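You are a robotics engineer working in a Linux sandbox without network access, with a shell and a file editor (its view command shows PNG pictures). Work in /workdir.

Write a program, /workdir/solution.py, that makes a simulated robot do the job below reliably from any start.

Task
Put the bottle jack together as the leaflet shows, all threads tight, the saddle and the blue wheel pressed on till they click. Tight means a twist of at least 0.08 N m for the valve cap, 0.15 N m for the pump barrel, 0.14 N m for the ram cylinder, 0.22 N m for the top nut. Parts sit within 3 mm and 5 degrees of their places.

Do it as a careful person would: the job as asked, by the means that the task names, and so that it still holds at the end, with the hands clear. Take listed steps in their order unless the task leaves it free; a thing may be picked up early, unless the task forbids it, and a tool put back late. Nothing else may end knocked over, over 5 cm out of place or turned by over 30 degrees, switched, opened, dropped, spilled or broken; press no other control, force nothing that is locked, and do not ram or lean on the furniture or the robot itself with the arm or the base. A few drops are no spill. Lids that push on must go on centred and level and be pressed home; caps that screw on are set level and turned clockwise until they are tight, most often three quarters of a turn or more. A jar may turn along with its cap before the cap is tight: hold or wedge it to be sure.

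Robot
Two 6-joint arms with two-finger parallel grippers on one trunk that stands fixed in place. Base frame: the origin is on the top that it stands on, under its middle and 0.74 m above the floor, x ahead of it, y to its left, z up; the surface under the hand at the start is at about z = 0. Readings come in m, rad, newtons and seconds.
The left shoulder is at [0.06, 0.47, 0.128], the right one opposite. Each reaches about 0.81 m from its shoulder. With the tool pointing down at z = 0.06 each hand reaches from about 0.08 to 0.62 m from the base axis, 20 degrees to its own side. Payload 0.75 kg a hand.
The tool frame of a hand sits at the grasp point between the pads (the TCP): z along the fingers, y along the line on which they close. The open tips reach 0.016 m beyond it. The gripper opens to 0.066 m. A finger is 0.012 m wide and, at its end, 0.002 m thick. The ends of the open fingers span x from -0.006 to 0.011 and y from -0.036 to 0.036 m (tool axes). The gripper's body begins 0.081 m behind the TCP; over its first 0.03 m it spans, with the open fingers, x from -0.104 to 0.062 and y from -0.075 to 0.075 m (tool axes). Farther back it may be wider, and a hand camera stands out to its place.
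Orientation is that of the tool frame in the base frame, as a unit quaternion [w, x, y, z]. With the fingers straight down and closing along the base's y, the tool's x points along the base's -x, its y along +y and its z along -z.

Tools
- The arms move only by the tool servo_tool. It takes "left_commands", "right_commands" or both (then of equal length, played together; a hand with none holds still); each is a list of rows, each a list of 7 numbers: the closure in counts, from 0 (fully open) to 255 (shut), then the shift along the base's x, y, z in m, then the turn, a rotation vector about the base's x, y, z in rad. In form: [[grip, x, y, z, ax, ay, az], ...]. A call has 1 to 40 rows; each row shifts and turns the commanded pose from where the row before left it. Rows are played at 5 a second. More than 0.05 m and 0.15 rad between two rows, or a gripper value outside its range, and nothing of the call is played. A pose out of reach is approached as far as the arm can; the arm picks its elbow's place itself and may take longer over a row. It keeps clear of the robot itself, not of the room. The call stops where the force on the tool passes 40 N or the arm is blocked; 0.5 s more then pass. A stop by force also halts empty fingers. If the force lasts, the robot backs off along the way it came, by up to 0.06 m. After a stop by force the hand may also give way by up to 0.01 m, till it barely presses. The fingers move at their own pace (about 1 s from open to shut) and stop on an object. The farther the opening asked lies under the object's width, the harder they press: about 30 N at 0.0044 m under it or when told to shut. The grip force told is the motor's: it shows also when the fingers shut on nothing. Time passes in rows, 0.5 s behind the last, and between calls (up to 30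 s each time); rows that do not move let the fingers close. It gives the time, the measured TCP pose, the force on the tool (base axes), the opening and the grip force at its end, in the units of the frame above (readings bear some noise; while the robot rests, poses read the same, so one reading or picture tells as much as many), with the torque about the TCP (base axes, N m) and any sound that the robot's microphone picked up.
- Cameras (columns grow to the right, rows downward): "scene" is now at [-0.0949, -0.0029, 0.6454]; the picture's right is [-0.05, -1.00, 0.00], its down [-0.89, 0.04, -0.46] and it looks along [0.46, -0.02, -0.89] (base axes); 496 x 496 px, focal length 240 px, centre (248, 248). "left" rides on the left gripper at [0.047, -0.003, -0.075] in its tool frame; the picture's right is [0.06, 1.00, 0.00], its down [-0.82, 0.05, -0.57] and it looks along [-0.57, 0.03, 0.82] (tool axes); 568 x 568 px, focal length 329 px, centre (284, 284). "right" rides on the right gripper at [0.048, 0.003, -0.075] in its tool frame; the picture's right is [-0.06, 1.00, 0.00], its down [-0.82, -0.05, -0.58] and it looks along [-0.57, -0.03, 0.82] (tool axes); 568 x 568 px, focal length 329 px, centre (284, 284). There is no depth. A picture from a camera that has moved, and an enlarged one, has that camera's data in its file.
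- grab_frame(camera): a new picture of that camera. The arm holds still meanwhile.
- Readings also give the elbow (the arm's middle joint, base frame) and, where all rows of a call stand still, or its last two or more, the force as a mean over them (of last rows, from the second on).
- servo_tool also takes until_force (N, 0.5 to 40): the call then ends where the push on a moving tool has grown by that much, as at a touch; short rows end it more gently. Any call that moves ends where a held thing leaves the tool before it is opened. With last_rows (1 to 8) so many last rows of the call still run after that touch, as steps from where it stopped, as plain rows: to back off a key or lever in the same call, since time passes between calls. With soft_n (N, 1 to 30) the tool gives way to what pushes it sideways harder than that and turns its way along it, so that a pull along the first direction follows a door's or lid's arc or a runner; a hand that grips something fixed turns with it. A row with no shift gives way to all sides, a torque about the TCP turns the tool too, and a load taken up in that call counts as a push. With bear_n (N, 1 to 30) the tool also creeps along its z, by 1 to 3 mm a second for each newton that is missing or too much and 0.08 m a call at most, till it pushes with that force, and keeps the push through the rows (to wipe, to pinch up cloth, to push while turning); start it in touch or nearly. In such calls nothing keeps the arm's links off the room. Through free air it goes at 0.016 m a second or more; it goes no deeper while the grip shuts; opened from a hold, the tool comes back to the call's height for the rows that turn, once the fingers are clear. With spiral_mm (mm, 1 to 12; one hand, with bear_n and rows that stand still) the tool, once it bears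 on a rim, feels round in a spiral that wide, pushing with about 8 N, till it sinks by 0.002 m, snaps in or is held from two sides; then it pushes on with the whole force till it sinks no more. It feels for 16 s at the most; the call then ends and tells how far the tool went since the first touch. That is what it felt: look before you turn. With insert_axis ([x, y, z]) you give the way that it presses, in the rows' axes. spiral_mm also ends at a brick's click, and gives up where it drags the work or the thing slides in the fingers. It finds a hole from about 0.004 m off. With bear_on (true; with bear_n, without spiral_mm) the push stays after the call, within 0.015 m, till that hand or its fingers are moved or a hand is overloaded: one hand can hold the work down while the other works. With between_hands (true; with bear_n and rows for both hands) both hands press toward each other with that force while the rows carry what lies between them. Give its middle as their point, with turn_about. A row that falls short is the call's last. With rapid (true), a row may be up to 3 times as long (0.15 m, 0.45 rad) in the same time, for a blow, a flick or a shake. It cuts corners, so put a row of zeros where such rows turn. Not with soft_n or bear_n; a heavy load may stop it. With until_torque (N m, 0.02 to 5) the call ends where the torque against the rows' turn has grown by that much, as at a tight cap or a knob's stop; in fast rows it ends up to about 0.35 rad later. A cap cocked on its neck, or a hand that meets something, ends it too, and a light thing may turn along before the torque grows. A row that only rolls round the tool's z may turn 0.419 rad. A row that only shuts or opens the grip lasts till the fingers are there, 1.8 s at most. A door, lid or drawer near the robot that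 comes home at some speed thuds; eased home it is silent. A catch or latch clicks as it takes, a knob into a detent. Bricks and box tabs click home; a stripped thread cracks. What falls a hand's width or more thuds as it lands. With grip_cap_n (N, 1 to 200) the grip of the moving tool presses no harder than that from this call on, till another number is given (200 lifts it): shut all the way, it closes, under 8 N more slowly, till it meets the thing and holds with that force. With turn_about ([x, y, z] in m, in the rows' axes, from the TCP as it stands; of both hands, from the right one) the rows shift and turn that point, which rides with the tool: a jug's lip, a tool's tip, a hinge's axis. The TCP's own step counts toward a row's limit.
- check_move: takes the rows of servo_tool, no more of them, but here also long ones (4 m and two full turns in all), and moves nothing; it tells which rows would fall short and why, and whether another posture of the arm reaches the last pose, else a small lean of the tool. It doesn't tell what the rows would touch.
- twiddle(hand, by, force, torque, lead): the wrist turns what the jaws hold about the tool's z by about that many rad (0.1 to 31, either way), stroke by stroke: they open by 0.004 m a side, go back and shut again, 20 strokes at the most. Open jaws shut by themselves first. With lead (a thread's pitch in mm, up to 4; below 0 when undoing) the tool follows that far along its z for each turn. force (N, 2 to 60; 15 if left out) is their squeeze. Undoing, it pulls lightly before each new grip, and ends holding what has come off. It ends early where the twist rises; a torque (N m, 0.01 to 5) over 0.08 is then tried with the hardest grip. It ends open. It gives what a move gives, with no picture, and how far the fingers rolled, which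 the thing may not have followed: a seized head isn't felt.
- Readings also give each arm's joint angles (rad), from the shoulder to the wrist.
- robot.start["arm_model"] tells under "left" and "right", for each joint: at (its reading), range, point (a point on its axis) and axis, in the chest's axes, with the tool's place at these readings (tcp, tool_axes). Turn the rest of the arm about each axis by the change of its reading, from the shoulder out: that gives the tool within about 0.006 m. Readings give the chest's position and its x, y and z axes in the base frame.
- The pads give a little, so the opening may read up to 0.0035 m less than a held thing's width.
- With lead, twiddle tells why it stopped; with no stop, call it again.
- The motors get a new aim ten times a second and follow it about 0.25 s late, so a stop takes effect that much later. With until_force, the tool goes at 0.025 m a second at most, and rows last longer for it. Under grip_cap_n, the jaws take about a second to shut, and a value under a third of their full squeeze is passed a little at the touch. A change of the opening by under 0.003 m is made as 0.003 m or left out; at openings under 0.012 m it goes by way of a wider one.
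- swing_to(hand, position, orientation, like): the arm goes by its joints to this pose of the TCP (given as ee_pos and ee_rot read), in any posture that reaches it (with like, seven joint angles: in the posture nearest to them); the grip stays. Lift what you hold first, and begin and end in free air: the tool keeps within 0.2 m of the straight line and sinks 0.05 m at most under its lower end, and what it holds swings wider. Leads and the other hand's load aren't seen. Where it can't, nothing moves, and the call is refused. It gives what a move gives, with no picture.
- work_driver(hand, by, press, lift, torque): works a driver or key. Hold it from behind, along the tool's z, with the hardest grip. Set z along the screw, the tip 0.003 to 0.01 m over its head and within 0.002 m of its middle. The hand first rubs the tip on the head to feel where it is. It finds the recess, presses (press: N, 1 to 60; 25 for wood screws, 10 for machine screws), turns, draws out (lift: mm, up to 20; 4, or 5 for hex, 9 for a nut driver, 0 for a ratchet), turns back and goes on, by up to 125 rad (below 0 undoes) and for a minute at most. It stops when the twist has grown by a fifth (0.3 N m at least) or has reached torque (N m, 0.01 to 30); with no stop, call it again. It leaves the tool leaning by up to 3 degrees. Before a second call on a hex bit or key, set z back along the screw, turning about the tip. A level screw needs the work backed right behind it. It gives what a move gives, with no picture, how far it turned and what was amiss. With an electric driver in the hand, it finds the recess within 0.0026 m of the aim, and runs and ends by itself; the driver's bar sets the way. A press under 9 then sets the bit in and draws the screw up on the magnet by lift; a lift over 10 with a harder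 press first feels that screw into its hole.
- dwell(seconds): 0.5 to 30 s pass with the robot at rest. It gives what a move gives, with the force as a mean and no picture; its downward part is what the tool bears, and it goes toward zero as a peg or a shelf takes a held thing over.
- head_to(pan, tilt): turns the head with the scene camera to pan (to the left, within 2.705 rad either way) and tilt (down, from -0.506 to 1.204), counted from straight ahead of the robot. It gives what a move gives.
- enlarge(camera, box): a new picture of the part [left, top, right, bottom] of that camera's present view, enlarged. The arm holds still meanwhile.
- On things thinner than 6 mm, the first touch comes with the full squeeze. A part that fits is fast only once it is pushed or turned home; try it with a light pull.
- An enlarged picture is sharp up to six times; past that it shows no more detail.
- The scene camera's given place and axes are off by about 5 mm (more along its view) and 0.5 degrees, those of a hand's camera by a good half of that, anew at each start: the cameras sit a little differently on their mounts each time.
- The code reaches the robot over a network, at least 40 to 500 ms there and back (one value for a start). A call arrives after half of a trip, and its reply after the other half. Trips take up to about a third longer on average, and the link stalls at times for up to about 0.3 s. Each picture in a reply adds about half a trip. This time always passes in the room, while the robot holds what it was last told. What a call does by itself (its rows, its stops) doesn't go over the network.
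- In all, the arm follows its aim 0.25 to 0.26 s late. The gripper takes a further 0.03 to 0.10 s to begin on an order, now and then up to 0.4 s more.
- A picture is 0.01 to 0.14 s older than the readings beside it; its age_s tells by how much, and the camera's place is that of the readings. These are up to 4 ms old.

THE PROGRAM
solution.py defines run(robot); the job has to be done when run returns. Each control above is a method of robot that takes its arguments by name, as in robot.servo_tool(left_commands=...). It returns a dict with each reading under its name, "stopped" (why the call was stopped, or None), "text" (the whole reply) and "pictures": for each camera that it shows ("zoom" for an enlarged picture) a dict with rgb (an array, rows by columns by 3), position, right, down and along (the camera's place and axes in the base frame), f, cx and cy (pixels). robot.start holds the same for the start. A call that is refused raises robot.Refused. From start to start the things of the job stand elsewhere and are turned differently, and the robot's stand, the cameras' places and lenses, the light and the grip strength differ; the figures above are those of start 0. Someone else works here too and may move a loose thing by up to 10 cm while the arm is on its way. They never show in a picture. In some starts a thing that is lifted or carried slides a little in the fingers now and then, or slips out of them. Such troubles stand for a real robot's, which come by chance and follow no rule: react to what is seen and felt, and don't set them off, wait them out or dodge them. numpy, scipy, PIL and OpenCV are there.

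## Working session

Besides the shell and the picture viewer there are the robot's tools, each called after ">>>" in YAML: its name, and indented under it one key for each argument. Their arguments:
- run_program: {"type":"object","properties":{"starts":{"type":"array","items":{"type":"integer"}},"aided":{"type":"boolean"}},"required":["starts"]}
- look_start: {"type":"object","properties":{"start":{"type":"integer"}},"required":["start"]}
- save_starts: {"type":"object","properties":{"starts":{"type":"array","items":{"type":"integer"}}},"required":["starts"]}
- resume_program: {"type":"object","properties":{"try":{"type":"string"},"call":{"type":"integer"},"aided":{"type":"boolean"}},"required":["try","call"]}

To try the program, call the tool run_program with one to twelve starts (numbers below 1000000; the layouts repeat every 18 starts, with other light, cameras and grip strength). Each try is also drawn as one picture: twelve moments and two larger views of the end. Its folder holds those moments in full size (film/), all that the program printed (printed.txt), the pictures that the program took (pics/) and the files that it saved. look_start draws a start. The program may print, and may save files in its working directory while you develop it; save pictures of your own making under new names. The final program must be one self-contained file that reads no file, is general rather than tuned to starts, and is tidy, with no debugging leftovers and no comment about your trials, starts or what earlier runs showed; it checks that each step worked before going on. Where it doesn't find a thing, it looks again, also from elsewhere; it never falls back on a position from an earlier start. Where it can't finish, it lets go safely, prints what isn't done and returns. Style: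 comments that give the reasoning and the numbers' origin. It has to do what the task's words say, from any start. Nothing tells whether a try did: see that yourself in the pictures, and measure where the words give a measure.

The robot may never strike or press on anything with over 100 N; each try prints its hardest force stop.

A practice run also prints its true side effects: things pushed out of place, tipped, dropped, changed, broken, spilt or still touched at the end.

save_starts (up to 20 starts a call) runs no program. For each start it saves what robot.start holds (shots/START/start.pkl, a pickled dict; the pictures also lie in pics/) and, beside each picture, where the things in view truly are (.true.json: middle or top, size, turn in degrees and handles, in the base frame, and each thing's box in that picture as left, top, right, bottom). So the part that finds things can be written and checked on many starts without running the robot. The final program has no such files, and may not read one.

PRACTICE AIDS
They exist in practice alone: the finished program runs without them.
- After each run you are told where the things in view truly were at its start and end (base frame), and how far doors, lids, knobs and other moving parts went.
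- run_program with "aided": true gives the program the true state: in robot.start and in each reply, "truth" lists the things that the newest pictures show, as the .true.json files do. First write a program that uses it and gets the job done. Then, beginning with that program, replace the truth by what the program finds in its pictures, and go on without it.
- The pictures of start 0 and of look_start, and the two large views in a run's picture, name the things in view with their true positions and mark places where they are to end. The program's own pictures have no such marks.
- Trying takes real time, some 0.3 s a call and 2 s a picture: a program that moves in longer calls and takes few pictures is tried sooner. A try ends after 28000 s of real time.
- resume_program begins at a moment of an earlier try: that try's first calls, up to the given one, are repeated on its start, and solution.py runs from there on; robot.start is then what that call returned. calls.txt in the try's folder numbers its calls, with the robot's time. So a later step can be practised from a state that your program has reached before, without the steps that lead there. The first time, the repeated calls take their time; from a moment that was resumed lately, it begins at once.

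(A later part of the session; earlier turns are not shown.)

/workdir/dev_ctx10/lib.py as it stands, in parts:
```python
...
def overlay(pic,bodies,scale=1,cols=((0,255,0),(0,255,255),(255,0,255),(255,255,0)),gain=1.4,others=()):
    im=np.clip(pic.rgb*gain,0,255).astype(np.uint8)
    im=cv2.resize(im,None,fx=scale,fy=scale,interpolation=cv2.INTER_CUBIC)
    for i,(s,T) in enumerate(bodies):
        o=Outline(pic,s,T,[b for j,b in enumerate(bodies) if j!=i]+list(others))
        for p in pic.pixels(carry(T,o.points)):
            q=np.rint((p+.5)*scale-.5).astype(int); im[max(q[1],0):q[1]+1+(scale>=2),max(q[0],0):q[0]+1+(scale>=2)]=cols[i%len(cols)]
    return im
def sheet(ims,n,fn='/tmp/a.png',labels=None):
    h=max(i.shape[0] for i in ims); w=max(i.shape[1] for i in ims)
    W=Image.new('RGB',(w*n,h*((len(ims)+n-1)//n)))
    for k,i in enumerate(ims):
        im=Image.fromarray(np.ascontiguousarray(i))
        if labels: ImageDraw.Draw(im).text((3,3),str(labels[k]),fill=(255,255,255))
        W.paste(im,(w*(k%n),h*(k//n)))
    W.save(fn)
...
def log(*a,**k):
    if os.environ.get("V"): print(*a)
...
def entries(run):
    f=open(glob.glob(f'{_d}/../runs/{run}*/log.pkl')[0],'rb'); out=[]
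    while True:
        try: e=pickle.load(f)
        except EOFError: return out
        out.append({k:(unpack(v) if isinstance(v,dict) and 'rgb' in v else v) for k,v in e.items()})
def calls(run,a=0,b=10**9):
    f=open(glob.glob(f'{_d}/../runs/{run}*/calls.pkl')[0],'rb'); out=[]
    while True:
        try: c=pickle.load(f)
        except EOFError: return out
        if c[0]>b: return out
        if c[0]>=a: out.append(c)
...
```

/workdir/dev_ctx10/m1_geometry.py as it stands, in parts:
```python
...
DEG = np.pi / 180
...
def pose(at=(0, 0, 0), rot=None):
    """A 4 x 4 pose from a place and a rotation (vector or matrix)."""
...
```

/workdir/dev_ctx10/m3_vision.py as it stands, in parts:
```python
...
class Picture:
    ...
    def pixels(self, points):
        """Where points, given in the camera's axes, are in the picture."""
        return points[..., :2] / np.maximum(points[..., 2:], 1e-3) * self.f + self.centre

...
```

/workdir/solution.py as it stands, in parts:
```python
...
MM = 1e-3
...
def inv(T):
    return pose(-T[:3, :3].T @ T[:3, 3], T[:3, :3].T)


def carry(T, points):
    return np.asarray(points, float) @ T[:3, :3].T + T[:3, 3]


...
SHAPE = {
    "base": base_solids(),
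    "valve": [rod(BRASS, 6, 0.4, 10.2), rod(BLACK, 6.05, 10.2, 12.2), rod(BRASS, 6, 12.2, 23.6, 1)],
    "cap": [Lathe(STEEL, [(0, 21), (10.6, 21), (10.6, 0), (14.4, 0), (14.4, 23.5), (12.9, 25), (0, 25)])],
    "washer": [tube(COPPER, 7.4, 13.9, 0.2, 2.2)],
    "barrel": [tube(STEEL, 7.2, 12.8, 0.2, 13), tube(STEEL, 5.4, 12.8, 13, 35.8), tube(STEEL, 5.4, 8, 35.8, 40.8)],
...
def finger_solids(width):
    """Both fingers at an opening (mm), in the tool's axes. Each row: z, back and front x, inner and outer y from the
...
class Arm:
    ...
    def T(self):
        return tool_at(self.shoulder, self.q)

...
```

```bash
cd /workdir/runs; for s in 91 93 94 95 98 100 101 102 104 106; do echo "== $s"; awk '/saved 1[78] /{} /plan seal.*109/{p=1} /DROP/{p=0} p' 045_start$s/log.txt | grep -E "at hold|gripped|load|lowered|seated|centred|pressed|TROUBLE|final" | head -9 | cut -c1-190; done
```

```text
== 91
[475] at hold [-0.06  0.45  0.86  0.79  1.39 -2.49]
[476] gripped 4.900 [ 0.04  0.32  0.82  0.72  1.6  -8.8 ]
[482] load seal False 4.900 (np.float64(-0.0), array([ 0.51, -0.04,  0.02,  0.03,  0.02,  0.07])) (np.float64(0.16), array([-0.75,  1.75,  3.92,  0.27,  0.22, -0.18]))
[487] load seal False 4.900 (np.float64(0.08), array([ 0.02, -0.14, -0.07,  0.05,  0.  ,  0.  ])) (np.float64(0.1), array([ 0.78, -0.33, -1.33,  0.32,  0.2 , -0.06]))
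[499] lowered left 5.2 side [-0.33  1.17  0.  ] tilt [-0.04  0.23 -0.6 ] F [ 1.1 -1.   2. ] w 4.9 
[505] seated seal 0.247 0.770 [3.26 3.81 1.75] 11.492
[525] centred [-4.07  2.93  0.  ] [-0.76  0.64] [-2.5   1.44  0.16] 56.600 [-0.33  1.12 -0.21]
[532] seated seal 0.252 0.669 [0.07 4.65 2.01] 14.127
[549] centred [-4.64 -0.32  0.  ] [-1.   -0.08] [-2.67  0.72  0.97] 55.900 [-1.9  -2.99  0.17]
== 93
[707] at hold [ 0.35 -0.1  -0.44  0.98 -2.77 -5.26]
[708] gripped 5.700 [-0.75 -0.23 -0.25  0.81 -3.25 -7.1 ]
[708] TROUBLE the fingers did not close on the seal
[727] seated seal 0.363 0.365 [-0.04 -1.37  8.48] 1.127
[730] seated seal 0.314 0.355 [2.48 1.97 3.18] 8.359
[767] TROUBLE the seal is not to be seen
[782] seated seal 0.378 0.395 [-2.9  -1.99  3.83] 8.185
[785] seated seal 0.358 0.359 [ 3.77 -0.13  2.87] 13.368
[823] TROUBLE the seal is not to be seen
== 94
[701] at hold [-0.24  0.71  0.12 -1.18  0.48 -0.53]
[702] gripped 3.100 [-0.41  0.66 -0.25 -1.06 -0.91 -2.96]
[708] load seal False 3.100 (np.float64(0.08), array([-0.49, -0.01, -0.1 , -0.02, -0.05,  0.06])) (np.float64(0.1), array([-0.66,  0.08, -0.06, -0.08,  0.04,  0.06]))
[713] load seal False 3.100 (np.float64(0.1), array([-0.08,  0.05, -0.05, -0.03,  0.01,  0.02])) (np.float64(0.11), array([-0.56,  0.01,  0.68, -0.04, -0.09, -0.02]))
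[724] lowered left 5.7 side [0.41 1.26 0.  ] tilt [-0.07  0.24  0.23] F [-0.5  1.2  0.3] w 3.1 
[730] seated seal 0.655 0.655 [-0.19  0.23  1.61] 0.314
[740] centred [0.23 0.19 0.  ] [0.26 0.97] [0.87 0.23 0.15] 54.200 [ 1.62 -2.47  2.52]
[773] pressed 0.000 4.356
[780] seated seal 0.622 0.651 [0.17 0.66 2.27] 6.103
== 95
[385] at hold [-0.18 -0.14  0.39  0.75  0.9  -4.46]
[386] gripped 0.000 [-0.02  0.24  0.46 -1.76  0.62 -6.66]
[386] TROUBLE the fingers did not close on the seal
[405] seated seal 0.217 0.464 [-2.17 -1.03  4.44] 7.381
[408] seated seal 0.223 0.375 [-2.38  2.08  3.32] 7.836
[411] seated seal 0.340 0.397 [-2.39 -1.23  4.14] 7.790
[414] seated seal 0.218 0.351 [-2.31  2.07  3.43] 8.084
[414] TROUBLE the seal is not on its seat
[429] seated seal 0.215 0.482 [-2.08 -0.79  4.35] 7.306
== 98
[449] at hold [ 0.16 -0.27 -0.57 -0.18  4.18 -2.05]
[450] gripped 5.300 [-0.62 -0.35 -0.4   0.36  1.31  2.82]
[450] TROUBLE the fingers did not close on the seal
[469] seated seal 0.404 0.404 [ 1.14 -0.2  -0.42] 0.170
[472] seated seal 0.257 0.374 [1.54 1.7  4.01] 7.844
[475] seated seal 0.322 0.322 [0.92 0.02 1.76] 0.099
[478] seated seal 0.303 0.380 [1.81 2.16 3.08] 7.474
[478] TROUBLE the seal is not on its seat
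[493] seated seal 0.388 0.419 [ 1.35 -0.8   2.67] 6.993
== 100
[514] at hold [ 0.69  0.35 -1.05 -0.71  3.28 -0.87]
[515] gripped 5.900 [ 0.6   0.37 -1.04 -0.72  3.28 -0.87]
[515] TROUBLE the fingers did not close on the seal
[534] seated seal 0.236 0.386 [-1.26  0.33  2.27] 6.197
[537] seated seal 0.293 0.332 [-4.43  0.53  2.14] 14.353
[574] TROUBLE the seal is not to be seen
[589] seated seal 0.278 0.381 [-1.79  0.41  4.27] 6.760
[592] seated seal 0.301 0.342 [-2.31 -1.04  2.55] 8.196
[630] TROUBLE the seal is not to be seen
== 101
[479] at hold [ 0.07 -0.32  0.51 -0.27 -1.06  5.92]
[480] gripped 5.700 [-0.2  -0.75  0.28  1.75 -0.97  5.95]
[480] TROUBLE the fingers did not close on the seal
[506] at hold [-0.26 -0.21  0.04  1.99  0.32  1.81]
[507] gripped 5.000 [-0.65 -0.72 -0.02  3.98 -1.22  4.29]
[513] load seal False 5.000 (np.float64(0.44), array([-0.44,  0.49, -0.  , -0.09, -0.1 , -0.01])) (np.float64(0.49), array([-0.44,  0.8 ,  0.25,  0.41, -0.25,  0.13]))
[519] load seal False 5.000 (np.float64(0.44), array([ 0.03,  0.06, -0.12,  0.16, -0.05,  0.04])) (np.float64(0.53), array([ 0.05,  0.31,  0.24,  0.75, -0.25,  0.15]))
[529] lowered left 5.2 side [-0.06 -0.02  0.  ] tilt [-0.15 -0.13  0.26] F [-0.6  1.   1.1] w 5.0 
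[535] seated seal 0.639 0.639 [ 0.2  -0.05  2.72] 0.369
== 102
[426] at hold [ 0.17  0.11  0.22 -0.39  3.95 -4.26]
[427] gripped 5.000 [ 0.17  0.06  0.13 -0.33  4.45 -2.31]
[433] load seal False 5.000 (np.float64(0.19), array([ 0.55,  0.15, -0.05, -0.  ,  0.06,  0.06])) (np.float64(0.27), array([ 0.85,  0.21, -0.51, -0.02,  0.27, -0.11]))
[441] load seal False 5.000 (np.float64(0.24), array([ 0.11,  0.02, -0.18,  0.07,  0.01,  0.01])) (np.float64(0.26), array([ 0.37,  0.08, -0.59,  0.14,  0.14, -0.06]))
[453] lowered left 4.5 side [-0.73  0.99  0.  ] tilt [0.08 0.35 0.04] F [ 0.  -1.  -0.6] w 5.0 
[459] seated seal 0.437 0.675 [-1.98 -0.65  3.59] 6.017
[474] centred [-0.59  1.99  0.  ] [0.73 0.68] [ 0.68 -0.13  0.47] 54.400 [-1.01  6.77 -0.31]
[508] pressed 0.000 3.861
[515] seated seal 0.783 0.805 [-1.52 -0.3   1.46] 4.747
== 104
[494] at hold [ 0.74  0.48  0.99  2.8   2.78 -2.68]
[495] gripped 5.700 [ 0.75  0.15  0.83  2.76  2.28 -4.6 ]
[495] TROUBLE the fingers did not close on the seal
[514] seated seal 0.352 0.352 [0.03 0.17 1.79] 0.146
[517] seated seal 0.433 0.462 [-0.02 -0.3   4.1 ] 7.252
[520] seated seal 0.374 0.374 [0.14 0.16 1.53] 0.186
[523] seated seal 0.403 0.422 [ 2.86 -3.81  2.46] 15.130
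[543] centred [-4.6  -1.24  0.  ] [0.99 0.14] [ 0.08  0.29 -0.14] 52.800 [-1.64  2.76 -1.63]
[573] pressed 0.000 -0.943
== 106
[569] at hold [-1.19 -1.16 -0.74  0.44 -4.08 -0.5 ]
[570] gripped 5.300 [-0.91 -0.74 -0.65 -1.44 -3.05  3.38]
[570] TROUBLE the fingers did not close on the seal
[589] seated seal 0.347 0.416 [-2.15 -1.86  4.16] 7.815
[592] seated seal 0.265 0.434 [1.7  1.96 3.39] 7.427
[595] seated seal 0.306 0.414 [-2.54 -2.06  4.08] 8.395
[598] seated seal 0.252 0.426 [1.85 2.05 3.06] 7.670
[615] centred [ 2.75 -0.29  0.  ] [ 0.99 -0.16] [ 0.02  0.47 -1.24] 52.700 [ 0.11 -0.13 -2.12]
[647] pressed 0.000 -1.086
```

```bash
cd /workdir; cp solution.py /tmp/solution_045.py; printf 'def run(robot):\n    return\n' > solution.py; head -5 runs/045_start102/calls.txt; ls -la --time-style=full-iso runs/045_start106/log.txt
```

```text
1 2.0 s servo_tool
2 3.9 s servo_tool
3 5.2 s head_to
4 5.3 s grab_frame
5 5.5 s enlarge
-rw-r--r-- 1 agent agent 49009 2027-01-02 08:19:14.331507861 +0000 runs/045_start106/log.txt
```

>>> resume_program:
  try: "045_start102"
  call: 1

```text
start 102: the program ran to its end; ended at 2 s after 0 calls; force stops 0; side effects: none; picture: runs/046_start102/film.png
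truly, at the start (base frame, m): jack base middle [0.13, -0.142, 0.051], turned -91.0 degrees; check valve middle [0.283, -0.239, 0.012], turned -14.0 degrees; check valve middle [0.505, 0.196, 0.012], turned -83.0 degrees; return spring middle [0.501, -0.331, 0.01], turned -165.0 degrees; pump plunger middle [0.171, 0.159, 0.021], turned 16.0 degrees; tank seal middle [0.421, 0.24, 0.019], turned -90.0 degrees; tank seal middle [0.421, 0.16, 0.019], turned -90.0 degrees; jack ram middle [0.449, -0.299, 0.073], turned -97.0 degrees; oil tank middle [0.065, 0.155, 0.045], turned 96.0 degrees; pump lever middle [0.282, -0.471, 0.009], turned -33.0 degrees; pivot pin middle [0.413, -0.123, 0.01], turned 74.0 degrees; jack handle middle [0.376, -0.281, 0.011], turned 114.0 degrees; valve cap middle [0.339, -0.001, 0.013], turned -99.0 degrees; valve cap middle [0.29, 0.339, 0.013], turned -1.0 degrees; pump barrel middle [0.231, 0.115, 0.013], turned -176.0 degrees; ram cylinder middle [0.269, -0.103, 0.015], turned 14.0 degrees
truly, at the end (base frame, m): jack base middle [0.13, -0.142, 0.051], turned -91.0 degrees; check valve middle [0.283, -0.239, 0.012], turned -14.0 degrees; check valve middle [0.505, 0.196, 0.012], turned -83.0 degrees; return spring middle [0.501, -0.331, 0.01], turned -165.0 degrees; pump plunger middle [0.171, 0.159, 0.021], turned 16.0 degrees; tank seal middle [0.421, 0.24, 0.019], turned -90.0 degrees; tank seal middle [0.421, 0.16, 0.019], turned -90.0 degrees; jack ram middle [0.449, -0.299, 0.073], turned -97.0 degrees; oil tank middle [0.065, 0.155, 0.045], turned 96.0 degrees; pump lever middle [0.282, -0.471, 0.009], turned -33.0 degrees; pivot pin middle [0.413, -0.123, 0.01], turned 74.0 degrees; jack handle middle [0.376, -0.281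, 0.011], turned 114.0 degrees; valve cap middle [0.339, -0.001, 0.013], turned -99.0 degrees; valve cap middle [0.29, 0.339, 0.013], turned -1.0 degrees; pump barrel middle [0.231, 0.115, 0.013], turned -176.0 degrees; ram cylinder middle [0.269, -0.103, 0.015], turned 14.0 degrees
```

```bash
cd /workdir/dev; export OMP_NUM_THREADS=1; cp /tmp/solution_045.py ../solution.py; cat > /tmp/t.py <<'E'
from lib import *
ims=[];lab=[]
for s in (91,93,94,95,98,101,102,103,104,106):
    for e in entries('045_start%d'%s):
        if e['text'].startswith('load seal') and abs(e['held'][2,1])>0.3:
            pic=e['pic']; C=carry(pic.T@inv(e['mount'])@e['seen'],Z*2.5*MM)
            t=min((t for t in e['truth'] if 'seal' in t['name']),key=lambda t:np.linalg.norm(t['centre']-C),default=None)
            print(s,e['call'],e['text'][16:22],e['text'].split('float64(')[1][:4],t and (t['tilt'],((t['centre']-C)*1e3).round(1)))
            if s in (91,94,101,102) and str(s) not in lab:
                ims.append(overlay(pic,[(SHAPE['seal'],inv(e['mount'])@e['seen'])],others=[(finger_solids(round(e['width']/MM)),inv(e['mount']))])[150:560]); lab.append(str(s))
sheet(ims,2,labels=lab)
E
python3 - < /tmp/t.py
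```

```text
91 482 4.900  -0.0 (27, array([-5. ,  3. , 10.9]))
91 487 4.900  0.08 (26, array([-5. ,  2.7, 11. ]))
94 708 3.100  0.08 (34, array([ 0.2,  3.4, 11.7]))
94 713 3.100  0.1) (33, array([-0.3,  3.2, 12.1]))
101 513 5.000  0.44 (1, array([ 4.1, -3.3, -1.1]))
101 519 5.000  0.44 (1, array([ 3.7, -3.1, -0.5]))
102 433 5.000  0.19 (8, array([3.1, 1.7, 1.7]))
102 441 5.000  0.24 (9, array([3.2, 2.1, 1.4]))
```

View /tmp/a.png

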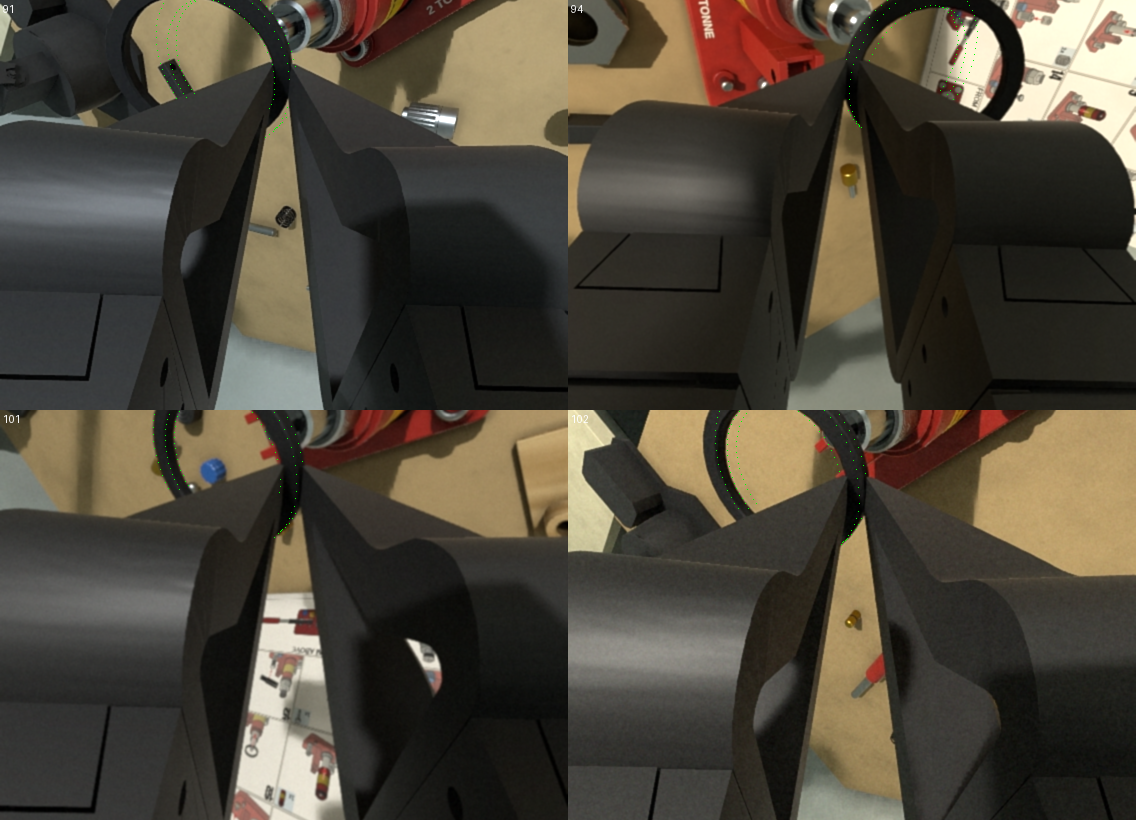

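```bash
cd /workdir/dev; export OMP_NUM_THREADS=1; cat > /tmp/t.py <<'E'
from lib import *
import re
for s in (91,93,94,95,97,98,100,101,102,103,104,106):
    run='045_start%d'%s; L=open('../runs/%s/log.txt'%run).read().split('\n'); out=[]; k=None
    for l in L:
        w=l.split()
        if len(w)>2 and w[1]=='plan': k=w[2]; cant='cant=0' not in l or 'cant=0.5' in l
        if len(w)>2 and w[1]=='gripped' and k=='seal':
            n=int(w[0][1:-1]); cs=calls(run,n,n+5)
            out.append('%d%s w %s F %.0f'%(n,'C' if cant else 'p',[round(c[3]['left_width']*1e3,1) for c in cs if 'left_width' in c[3]][:4],cs[0][3]['left_grasp_force']))
    print(s,' | '.join(out))
E
python3 - < /tmp/t.py; cd ../runs; for s in 97 103 106; do echo "== $s"; grep -E "plan|at hold|gripped|load|lowered|seated|centred|pressed|TROUBLE|final" 045_start$s/log.txt | awk '/plan seal/{p=1} p' | head -14 | cut -c1-170; done
```

```text
91 67p w [4.2, 4.2, 4.2, 4.2] F 33 | 476C w [4.9, 4.9, 4.9, 4.9] F 33 | 1108C w [11.8, 11.8, 11.8, 11.8] F 0
93 70p w [3.2, 3.2, 3.2, 3.2] F 33 | 708C w [5.7, 11.9, 11.9, 11.9] F 33 | 1090C w [30.8, 30.8, 30.8, 30.8] F 33
94 76p w [4.7, 4.7, 4.7, 4.7] F 33 | 702C w [3.1, 3.1, 3.1, 3.1] F 33 | 794C w [46.8, 46.8, 46.8, 46.8] F 33
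95 76p w [4.8, 4.8, 4.8, 4.8] F 33 | 386C w [0.0, 6.1, 6.1, 6.1] F 26 | 916C w [6.1, 6.1, 6.1, 6.1] F 0
97 86p w [3.1, 3.1, 3.1, 3.1] F 31 | 189p w [3.6, 3.6, 3.6, 3.6] F 31
98 98p w [3.7, 3.7, 3.7, 3.7] F 33 | 450C w [5.3, 12.4, 12.4, 12.4] F 33 | 764C w [27.8, 27.8, 27.8, 27.8] F 33 | 876C w [1.4, 1.4, 1.4, 1.4] F 0
100 67p w [3.9, 3.9, 3.9, 3.9] F 23 | 515C w [5.9, 12.0, 12.0, 12.0] F 23 | 919C w [12.0, 12.0, 12.0, 12.0] F 0
101 64p w [3.5, 3.5, 3.5, 3.5] F 33 | 480C w [5.7, 11.8, 11.8, 11.8] F 33 | 507C w [5.0, 5.0, 5.0, 5.0] F 33 | 590C w [46.7, 46.7, 46.7, 46.7] F 33
102 126p w [3.2, 3.2, 3.2, 3.2] F 24 | 427C w [5.0, 5.0, 5.0, 5.0] F 23 | 528C w [48.2, 48.2, 48.2, 48.2] F 0
103 135p w [3.5, 3.5, 3.5, 3.5] F 32 | 239p w [3.5, 3.5, 3.5, 3.5] F 33
104 64p w [3.4, 3.4, 3.4, 3.4] F 33 | 495C w [5.7, 11.8, 11.8, 11.8] F 33 | 1036C w [47.9, 47.9, 47.9, 47.9] F 0
106 105p w [3.4, 3.4, 3.4, 3.4] F 28 | 570C w [5.3, 12.2, 12.2, 12.2] F 27 | 1373C w [48.1, 48.1, 48.1, 48.1] F 0
== 97
[77] plan seal 0.317 left tilts [0, 0] to [229.13  36.81  18.  ] cam [-0.5  -0.87] hold Hold(station=4, lean=0.0, aside=24.6, cant=0)
[85] at hold [ 0.27  0.37  0.61 -1.05 -1.57 -3.03]
[86] gripped 3.100 [-0.29  1.41 -0.4   1.8   1.24 -3.15]
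[92] load seal False 3.100 (np.float64(0.01), array([ 0.18,  0.06,  0.01,  0.01, -0.  ,  0.03])) (np.float64(0.4), array([ 2.77, -0.25, -0.1 ,  0.44, -0.28,  0.13]))
[101] load seal False 3.100 (np.float64(0.42), array([-0.04, -0.05,  0.03,  0.03, -0.04, -0.01])) (np.float64(0.44), array([-0.05, -0.08,  0.23,  0.21, -0.2 , -0.01]))
[105] lowered left 15.7 side [-0.48  0.1   0.  ] tilt [-0.   -0.18  0.12] F [-1.4  3.9  0.9] w 3.1 
[111] seated seal 0.132 0.271 [-0.27  0.12  9.69] 1.723
[114] seated seal 0.255 0.322 [-0.12 -0.25  9.6 ] 3.054
[117] seated seal 0.257 0.327 [0.07 0.33 9.68] 2.843
[117] TROUBLE the seal is not on its seat
[135] seated seal 0.269 0.310 [-0.19 -0.26  9.61] 1.876
[138] seated seal 0.235 0.351 [0.06 0.36 9.77] 2.985
[179] plan seal 0.351 left tilts [0, 0] to [229.38  36.86  18.  ] cam [-0.5  -0.87] hold Hold(station=4, lean=0.0, aside=24.6, cant=0)
[188] at hold [ 0.16 -0.59  0.08 -0.01 -1.15  1.64]
== 103
[124] plan seal 0.346 left tilts [0, 0] to [311.28 109.21  18.  ] cam [-0.5  -0.87] hold Hold(station=4, lean=0.0, aside=24.6, cant=0)
[134] at hold [ 0.15  0.28  0.28 -2.3  -0.88 -0.04]
[135] gripped 3.500 [ 0.53 -0.43  0.28  1.99  0.51  2.72]
[141] load seal False 3.200 (np.float64(0.12), array([ 0.77, -0.09,  0.42, -0.09,  0.02,  0.11])) (np.float64(0.56), array([ 2.69,  0.26,  0.53,  0.54, -0.52,  0.12]))
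[149] load seal False 3.200 (np.float64(0.53), array([-0.1 , -0.01,  0.01,  0.07, -0.04, -0.01])) (np.float64(0.54), array([-0.13, -0.03,  0.2 ,  0.3 , -0.21, -0.01]))
[154] lowered left 15.8 side [ 0.62 -0.61  0.  ] tilt [0.2  0.03 0.11] F [ 0.3 -1.1  1.2] w 3.2 
[160] seated seal 0.157 0.304 [-0.13 -0.07  9.75] 0.656
[163] seated seal 0.252 0.325 [ 0.13 -0.34  9.79] 0.967
[166] seated seal 0.260 0.389 [4.4  1.35 1.01] 13.420
[166] TROUBLE the seal is not on its seat
[184] seated seal 0.248 0.346 [-0.21 -0.25  9.73] 1.525
[187] seated seal 0.330 0.369 [ 3.83 -2.8   0.53] 12.836
[226] plan seal 0.344 left tilts [0, 0] to [311.48 109.32  18.  ] cam [-0.5  -0.87] hold Hold(station=4, lean=0.0, aside=24.6, cant=0)
[238] at hold [-0.18 -0.33 -0.78  1.4  -0.51 -6.87]
== 106
[96] plan seal 0.326 left tilts [0, 0] to [285.03  58.94  18.  ] cam [-0.5   0.87] hold Hold(station=4, lean=0.0, aside=-24.6, cant=0)
[104] at hold [-0.35 -0.4  -0.21  0.34 -1.35  1.27]
[105] gripped 3.400 [-0.55 -0.08 -1.02  3.01  1.63  1.02]
[111] load seal False 3.400 (np.float64(0.03), array([ 0.27, -0.25,  0.05,  0.02, -0.02, -0.04])) (np.float64(0.54), array([ 1.43, -1.36,  0.71, -0.39, -0.47, -0.09]))
[119] load seal False 3.400 (np.float64(0.53), array([ 0.01, -0.06, -0.1 , -0.1 , -0.03, -0.  ])) (np.float64(0.53), array([ 0.01, -0.1 ,  0.02, -0.37, -0.11, -0.01]))
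[124] lowered left 17.0 side [-0.42 -1.16  0.  ] tilt [-0.2  -0.26  0.01] F [-0.8  0.3  2.3] w 3.4 
[130] seated seal 0.337 0.593 [ 2.05 -0.16  3.63] 11.439
[149] centred [ 1.09 -1.74  0.  ] [0.8 0.6] [ 0.4   0.32 -0.23] 53.600 [-1.26  2.73 -0.63]
[170] pressed 0.000 11.396
[177] seated seal 0.435 0.659 [1.67 0.02 3.71] 11.494
[189] centred [ 1.01 -1.33  0.  ] [0.8 0.6] [ 0.7  -0.44  0.17] 53.800 [ 0.27 -0.19 -1.01]
[211] pressed 17.000 14.060
[230] pressed -17.000 6.719
[255] TROUBLE the left arm was stopped in row 1 (left hand): the force on the tool passed its limit at 40 N (the readings are from after the stop); the commanded pose is 
```

```bash
cd /workdir/dev; export OMP_NUM_THREADS=1; cat > /tmp/t.py <<'E'
from lib import *
ims=[];lab=[]
for s,cs in ((97,(111,114,117)),(103,(160,163,166))):
    for e in entries('045_start%d'%s):
        if e['text'].startswith('seated seal') and e['call'] in cs:
            pic=e['pic']; c=pic.pixels(e['Tc'][:3,3]).astype(int); r=int(0.04*pic.f/e['Tc'][2,3])
            im=overlay(pic,[(SHAPE['seal'],e['Tc'])],scale=2,others=[(SHAPE['base'],e['base'])])
            y0,x0=max(0,c[1]-r)*2,max(0,c[0]-r)*2
            ims.append(cv2.resize(im[y0:y0+4*r,x0:x0+4*r],(380,380))); lab.append('%d %d'%(s,e['call']))
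            B=[t for t in e['truth'] if t['name']=='jack base']
            if B:
                B=pose([*B[0]['centre'][:2],0],Z*B[0]['yaw']*DEG)
                print(s,e['call'],[((carry(inv(B),t['centre'])*1e3).round(1),t['tilt'],t['size']) for t in e['truth'] if 'seal' in t['name'] and np.linalg.norm(carry(inv(B),t['centre']))<0.08])
sheet(ims,3,labels=lab)
E
python3 - < /tmp/t.py; cd ../runs; for d in 04[345]*; do awk -v d=$d '/plan seal.* 18\. /{p=1;n=0} p && /seated seal/ && n++==0 {print d, $4,$5,$6,$7,$8,$9,$10; p=0}' $d/log.txt; done | cut -c1-70 | paste - - 
```

```text
97 111 []
97 114 [(array([-29., -25.,  28.]), 19, [0.053, 0.053, 0.005])]
97 117 [(array([-29., -25.,  28.]), 19, [0.053, 0.053, 0.005])]
103 160 []
103 163 []
103 166 [(array([-67.1,  -2.8,  36. ]), 0, [0.053, 0.053, 0.005])]
043_start54 [0.64 0.63] [0.64 0.63]   	043_start55 [0.32 1.17] [0.55 6.35]   
043_start58 [ 0.68 -0.4 ] [ 0.68 -0.4	043_start60 [ 0.71 -0.91] [ 0.71 -0.91] 
043_start62 [0.7 2.39] [0.7 2.39]   	043_start63 [ 0.66 -0.01] [ 0.66 -0.01] 
043_start70 [ 0.18 -0.17] [ 0.18 -0.17] 	044_start73 0.344 0.676 [ 1.02 -0.58 3.34] 12.758
044_start75 0.455 0.755 [ 0.01 1.3 10.29] 1.804	044_start76 0.340 0.784 [ 0.61 1.6 10.26] 2.076
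044_start79 0.246 0.460 [ 0.02 -2.05 4.22] 7.822	044_start80 0.215 0.300 [-0.08 -0.04 9.74] 1.399 
044_start83 0.577 0.707 [-1.2 -0.23 8.59] 3.538 	044_start84 0.464 0.641 [0.7 0.3 5.51] 6.903 
044_start86 0.267 0.645 [-0.54 -0.01 6.67] 7.541 	044_start87 0.389 0.725 [-0.94 -1.77 4.47] 7.539 
044_start88 0.360 0.711 [ 0.02 0.85 10.36] 1.782	045_start100 0.468 0.751 [0.72 0.73 9.39] 1.411 
045_start101 0.107 0.446 [-0.81 -0.92 3.02] 7.443 	045_start102 0.118 0.604 [-0.41 1.55 4.39] 7.651 
045_start103 0.157 0.304 [-0.13 -0.07 9.75] 0.656 	045_start103 0.233 0.360 [5.2 1. 4.09] 13.423 
045_start104 0.621 0.770 [-0.22 1.22 10.1 ] 1.086	045_start106 0.337 0.593 [ 2.05 -0.16 3.63] 11.439
045_start91 0.491 0.623 [ 0.39 0.8 10.32] 1.421	045_start93 0.353 0.563 [1.3 1.77 3.55] 11.057 
045_start94 0.212 0.623 [ 0.95 0.72 10.88] 1.394	045_start95 0.258 0.589 [-0.95 0.76 10.66] 0.482 
045_start97 0.132 0.271 [-0.27 0.12 9.69] 1.723 	045_start97 0.227 0.440 [1.65 1.92 4.04] 10.214 
045_start98 0.441 0.707 [-0.33 -0.03 10.11] 1.134 	
```

View /tmp/a.png

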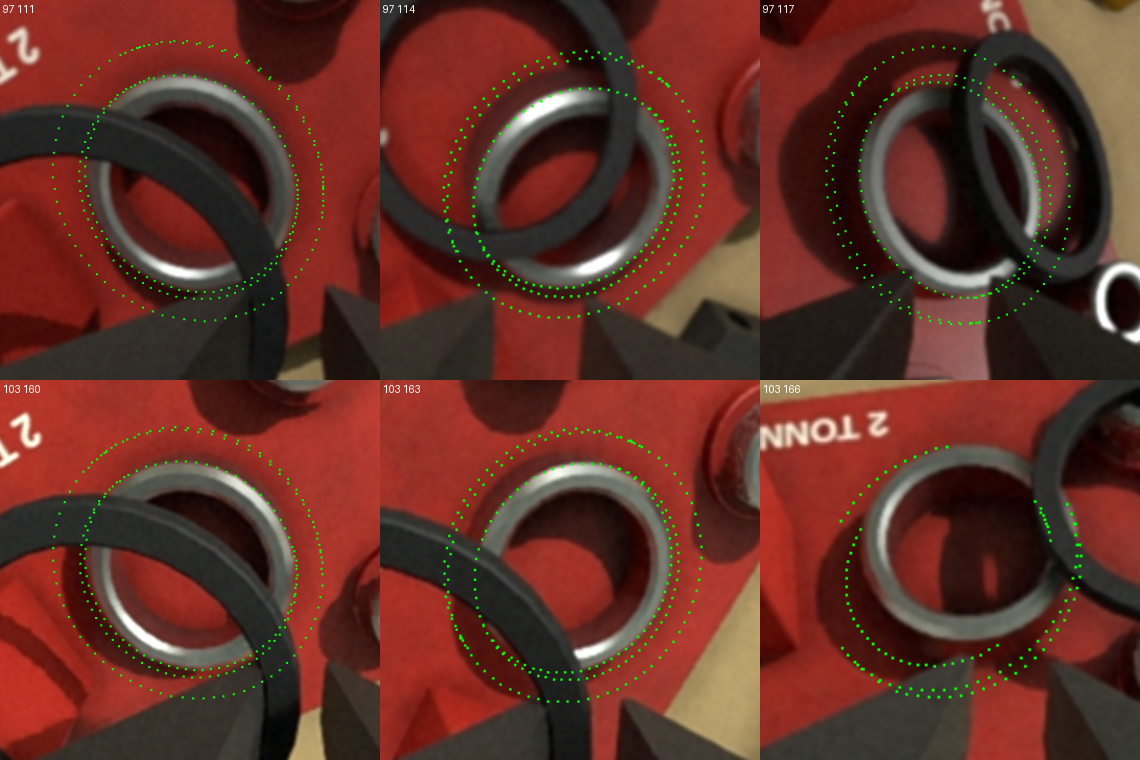

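```bash
cd /workdir; ls; ls dev | head -80; wc -l dev/m[0-9]*.py; ls runs | tail -15
```

```text
dev
dev_ctx10
dev_ctx4
dev_ctx7
dev_ctx9
pics
runs
shots
solution.py
start0
ax.py
ba.py
basefit.pkl
basefit.py
basefit2.py
basefit3.pkl
basefit3.py
build.sh
cal.pkl
cl.py
cq.py
devhead.py
dims.txt
ed.py
fing.py
fing2.py
jt.py
kin.py
kin2.py
landed.py
layouts.pkl
lib.py
m1_geometry.py
m2_parts.py
m3_vision.py
m4_find.py
m5_arm.py
m6_room.py
m7_bench.py
m8_plan.py
m9_job.py
mk.sh
show.sh
snaps.py
strokes.py
t_cal.py
t_cal2.py
t_cal3.py
t_cal4.py
t_dims.py
t_fake.py
t_find.py
t_fric.py
t_heavy.py
t_hue.py
t_hyst.py
t_load.py
t_plan.py
t_room.py
t_seal.py
t_site.py
t_slide.py
t_step.py
t_sv.py
t_sv2.py
t_sv3.py
t_sv4.py
t_sv5.py
t_why.py
tr.py
v.py
x_c.py
x_close.py
x_common.py
x_drag.py
x_hook.py
x_probe.py
x_raw.py
x_ring.py
x_step.py
x_steps.py
x_sv.py
x_test.py
zs.py
   259 dev/m1_geometry.py
   144 dev/m2_parts.py
   135 dev/m3_vision.py
   229 dev/m4_find.py
   224 dev/m5_arm.py
   134 dev/m6_room.py
   379 dev/m7_bench.py
   392 dev/m8_plan.py
   770 dev/m9_job.py
  2666 total
044_start87
044_start88
045_start100
045_start101
045_start102
045_start103
045_start104
045_start106
045_start91
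045_start93
045_start94
045_start95
045_start97
045_start98
046_start102
```

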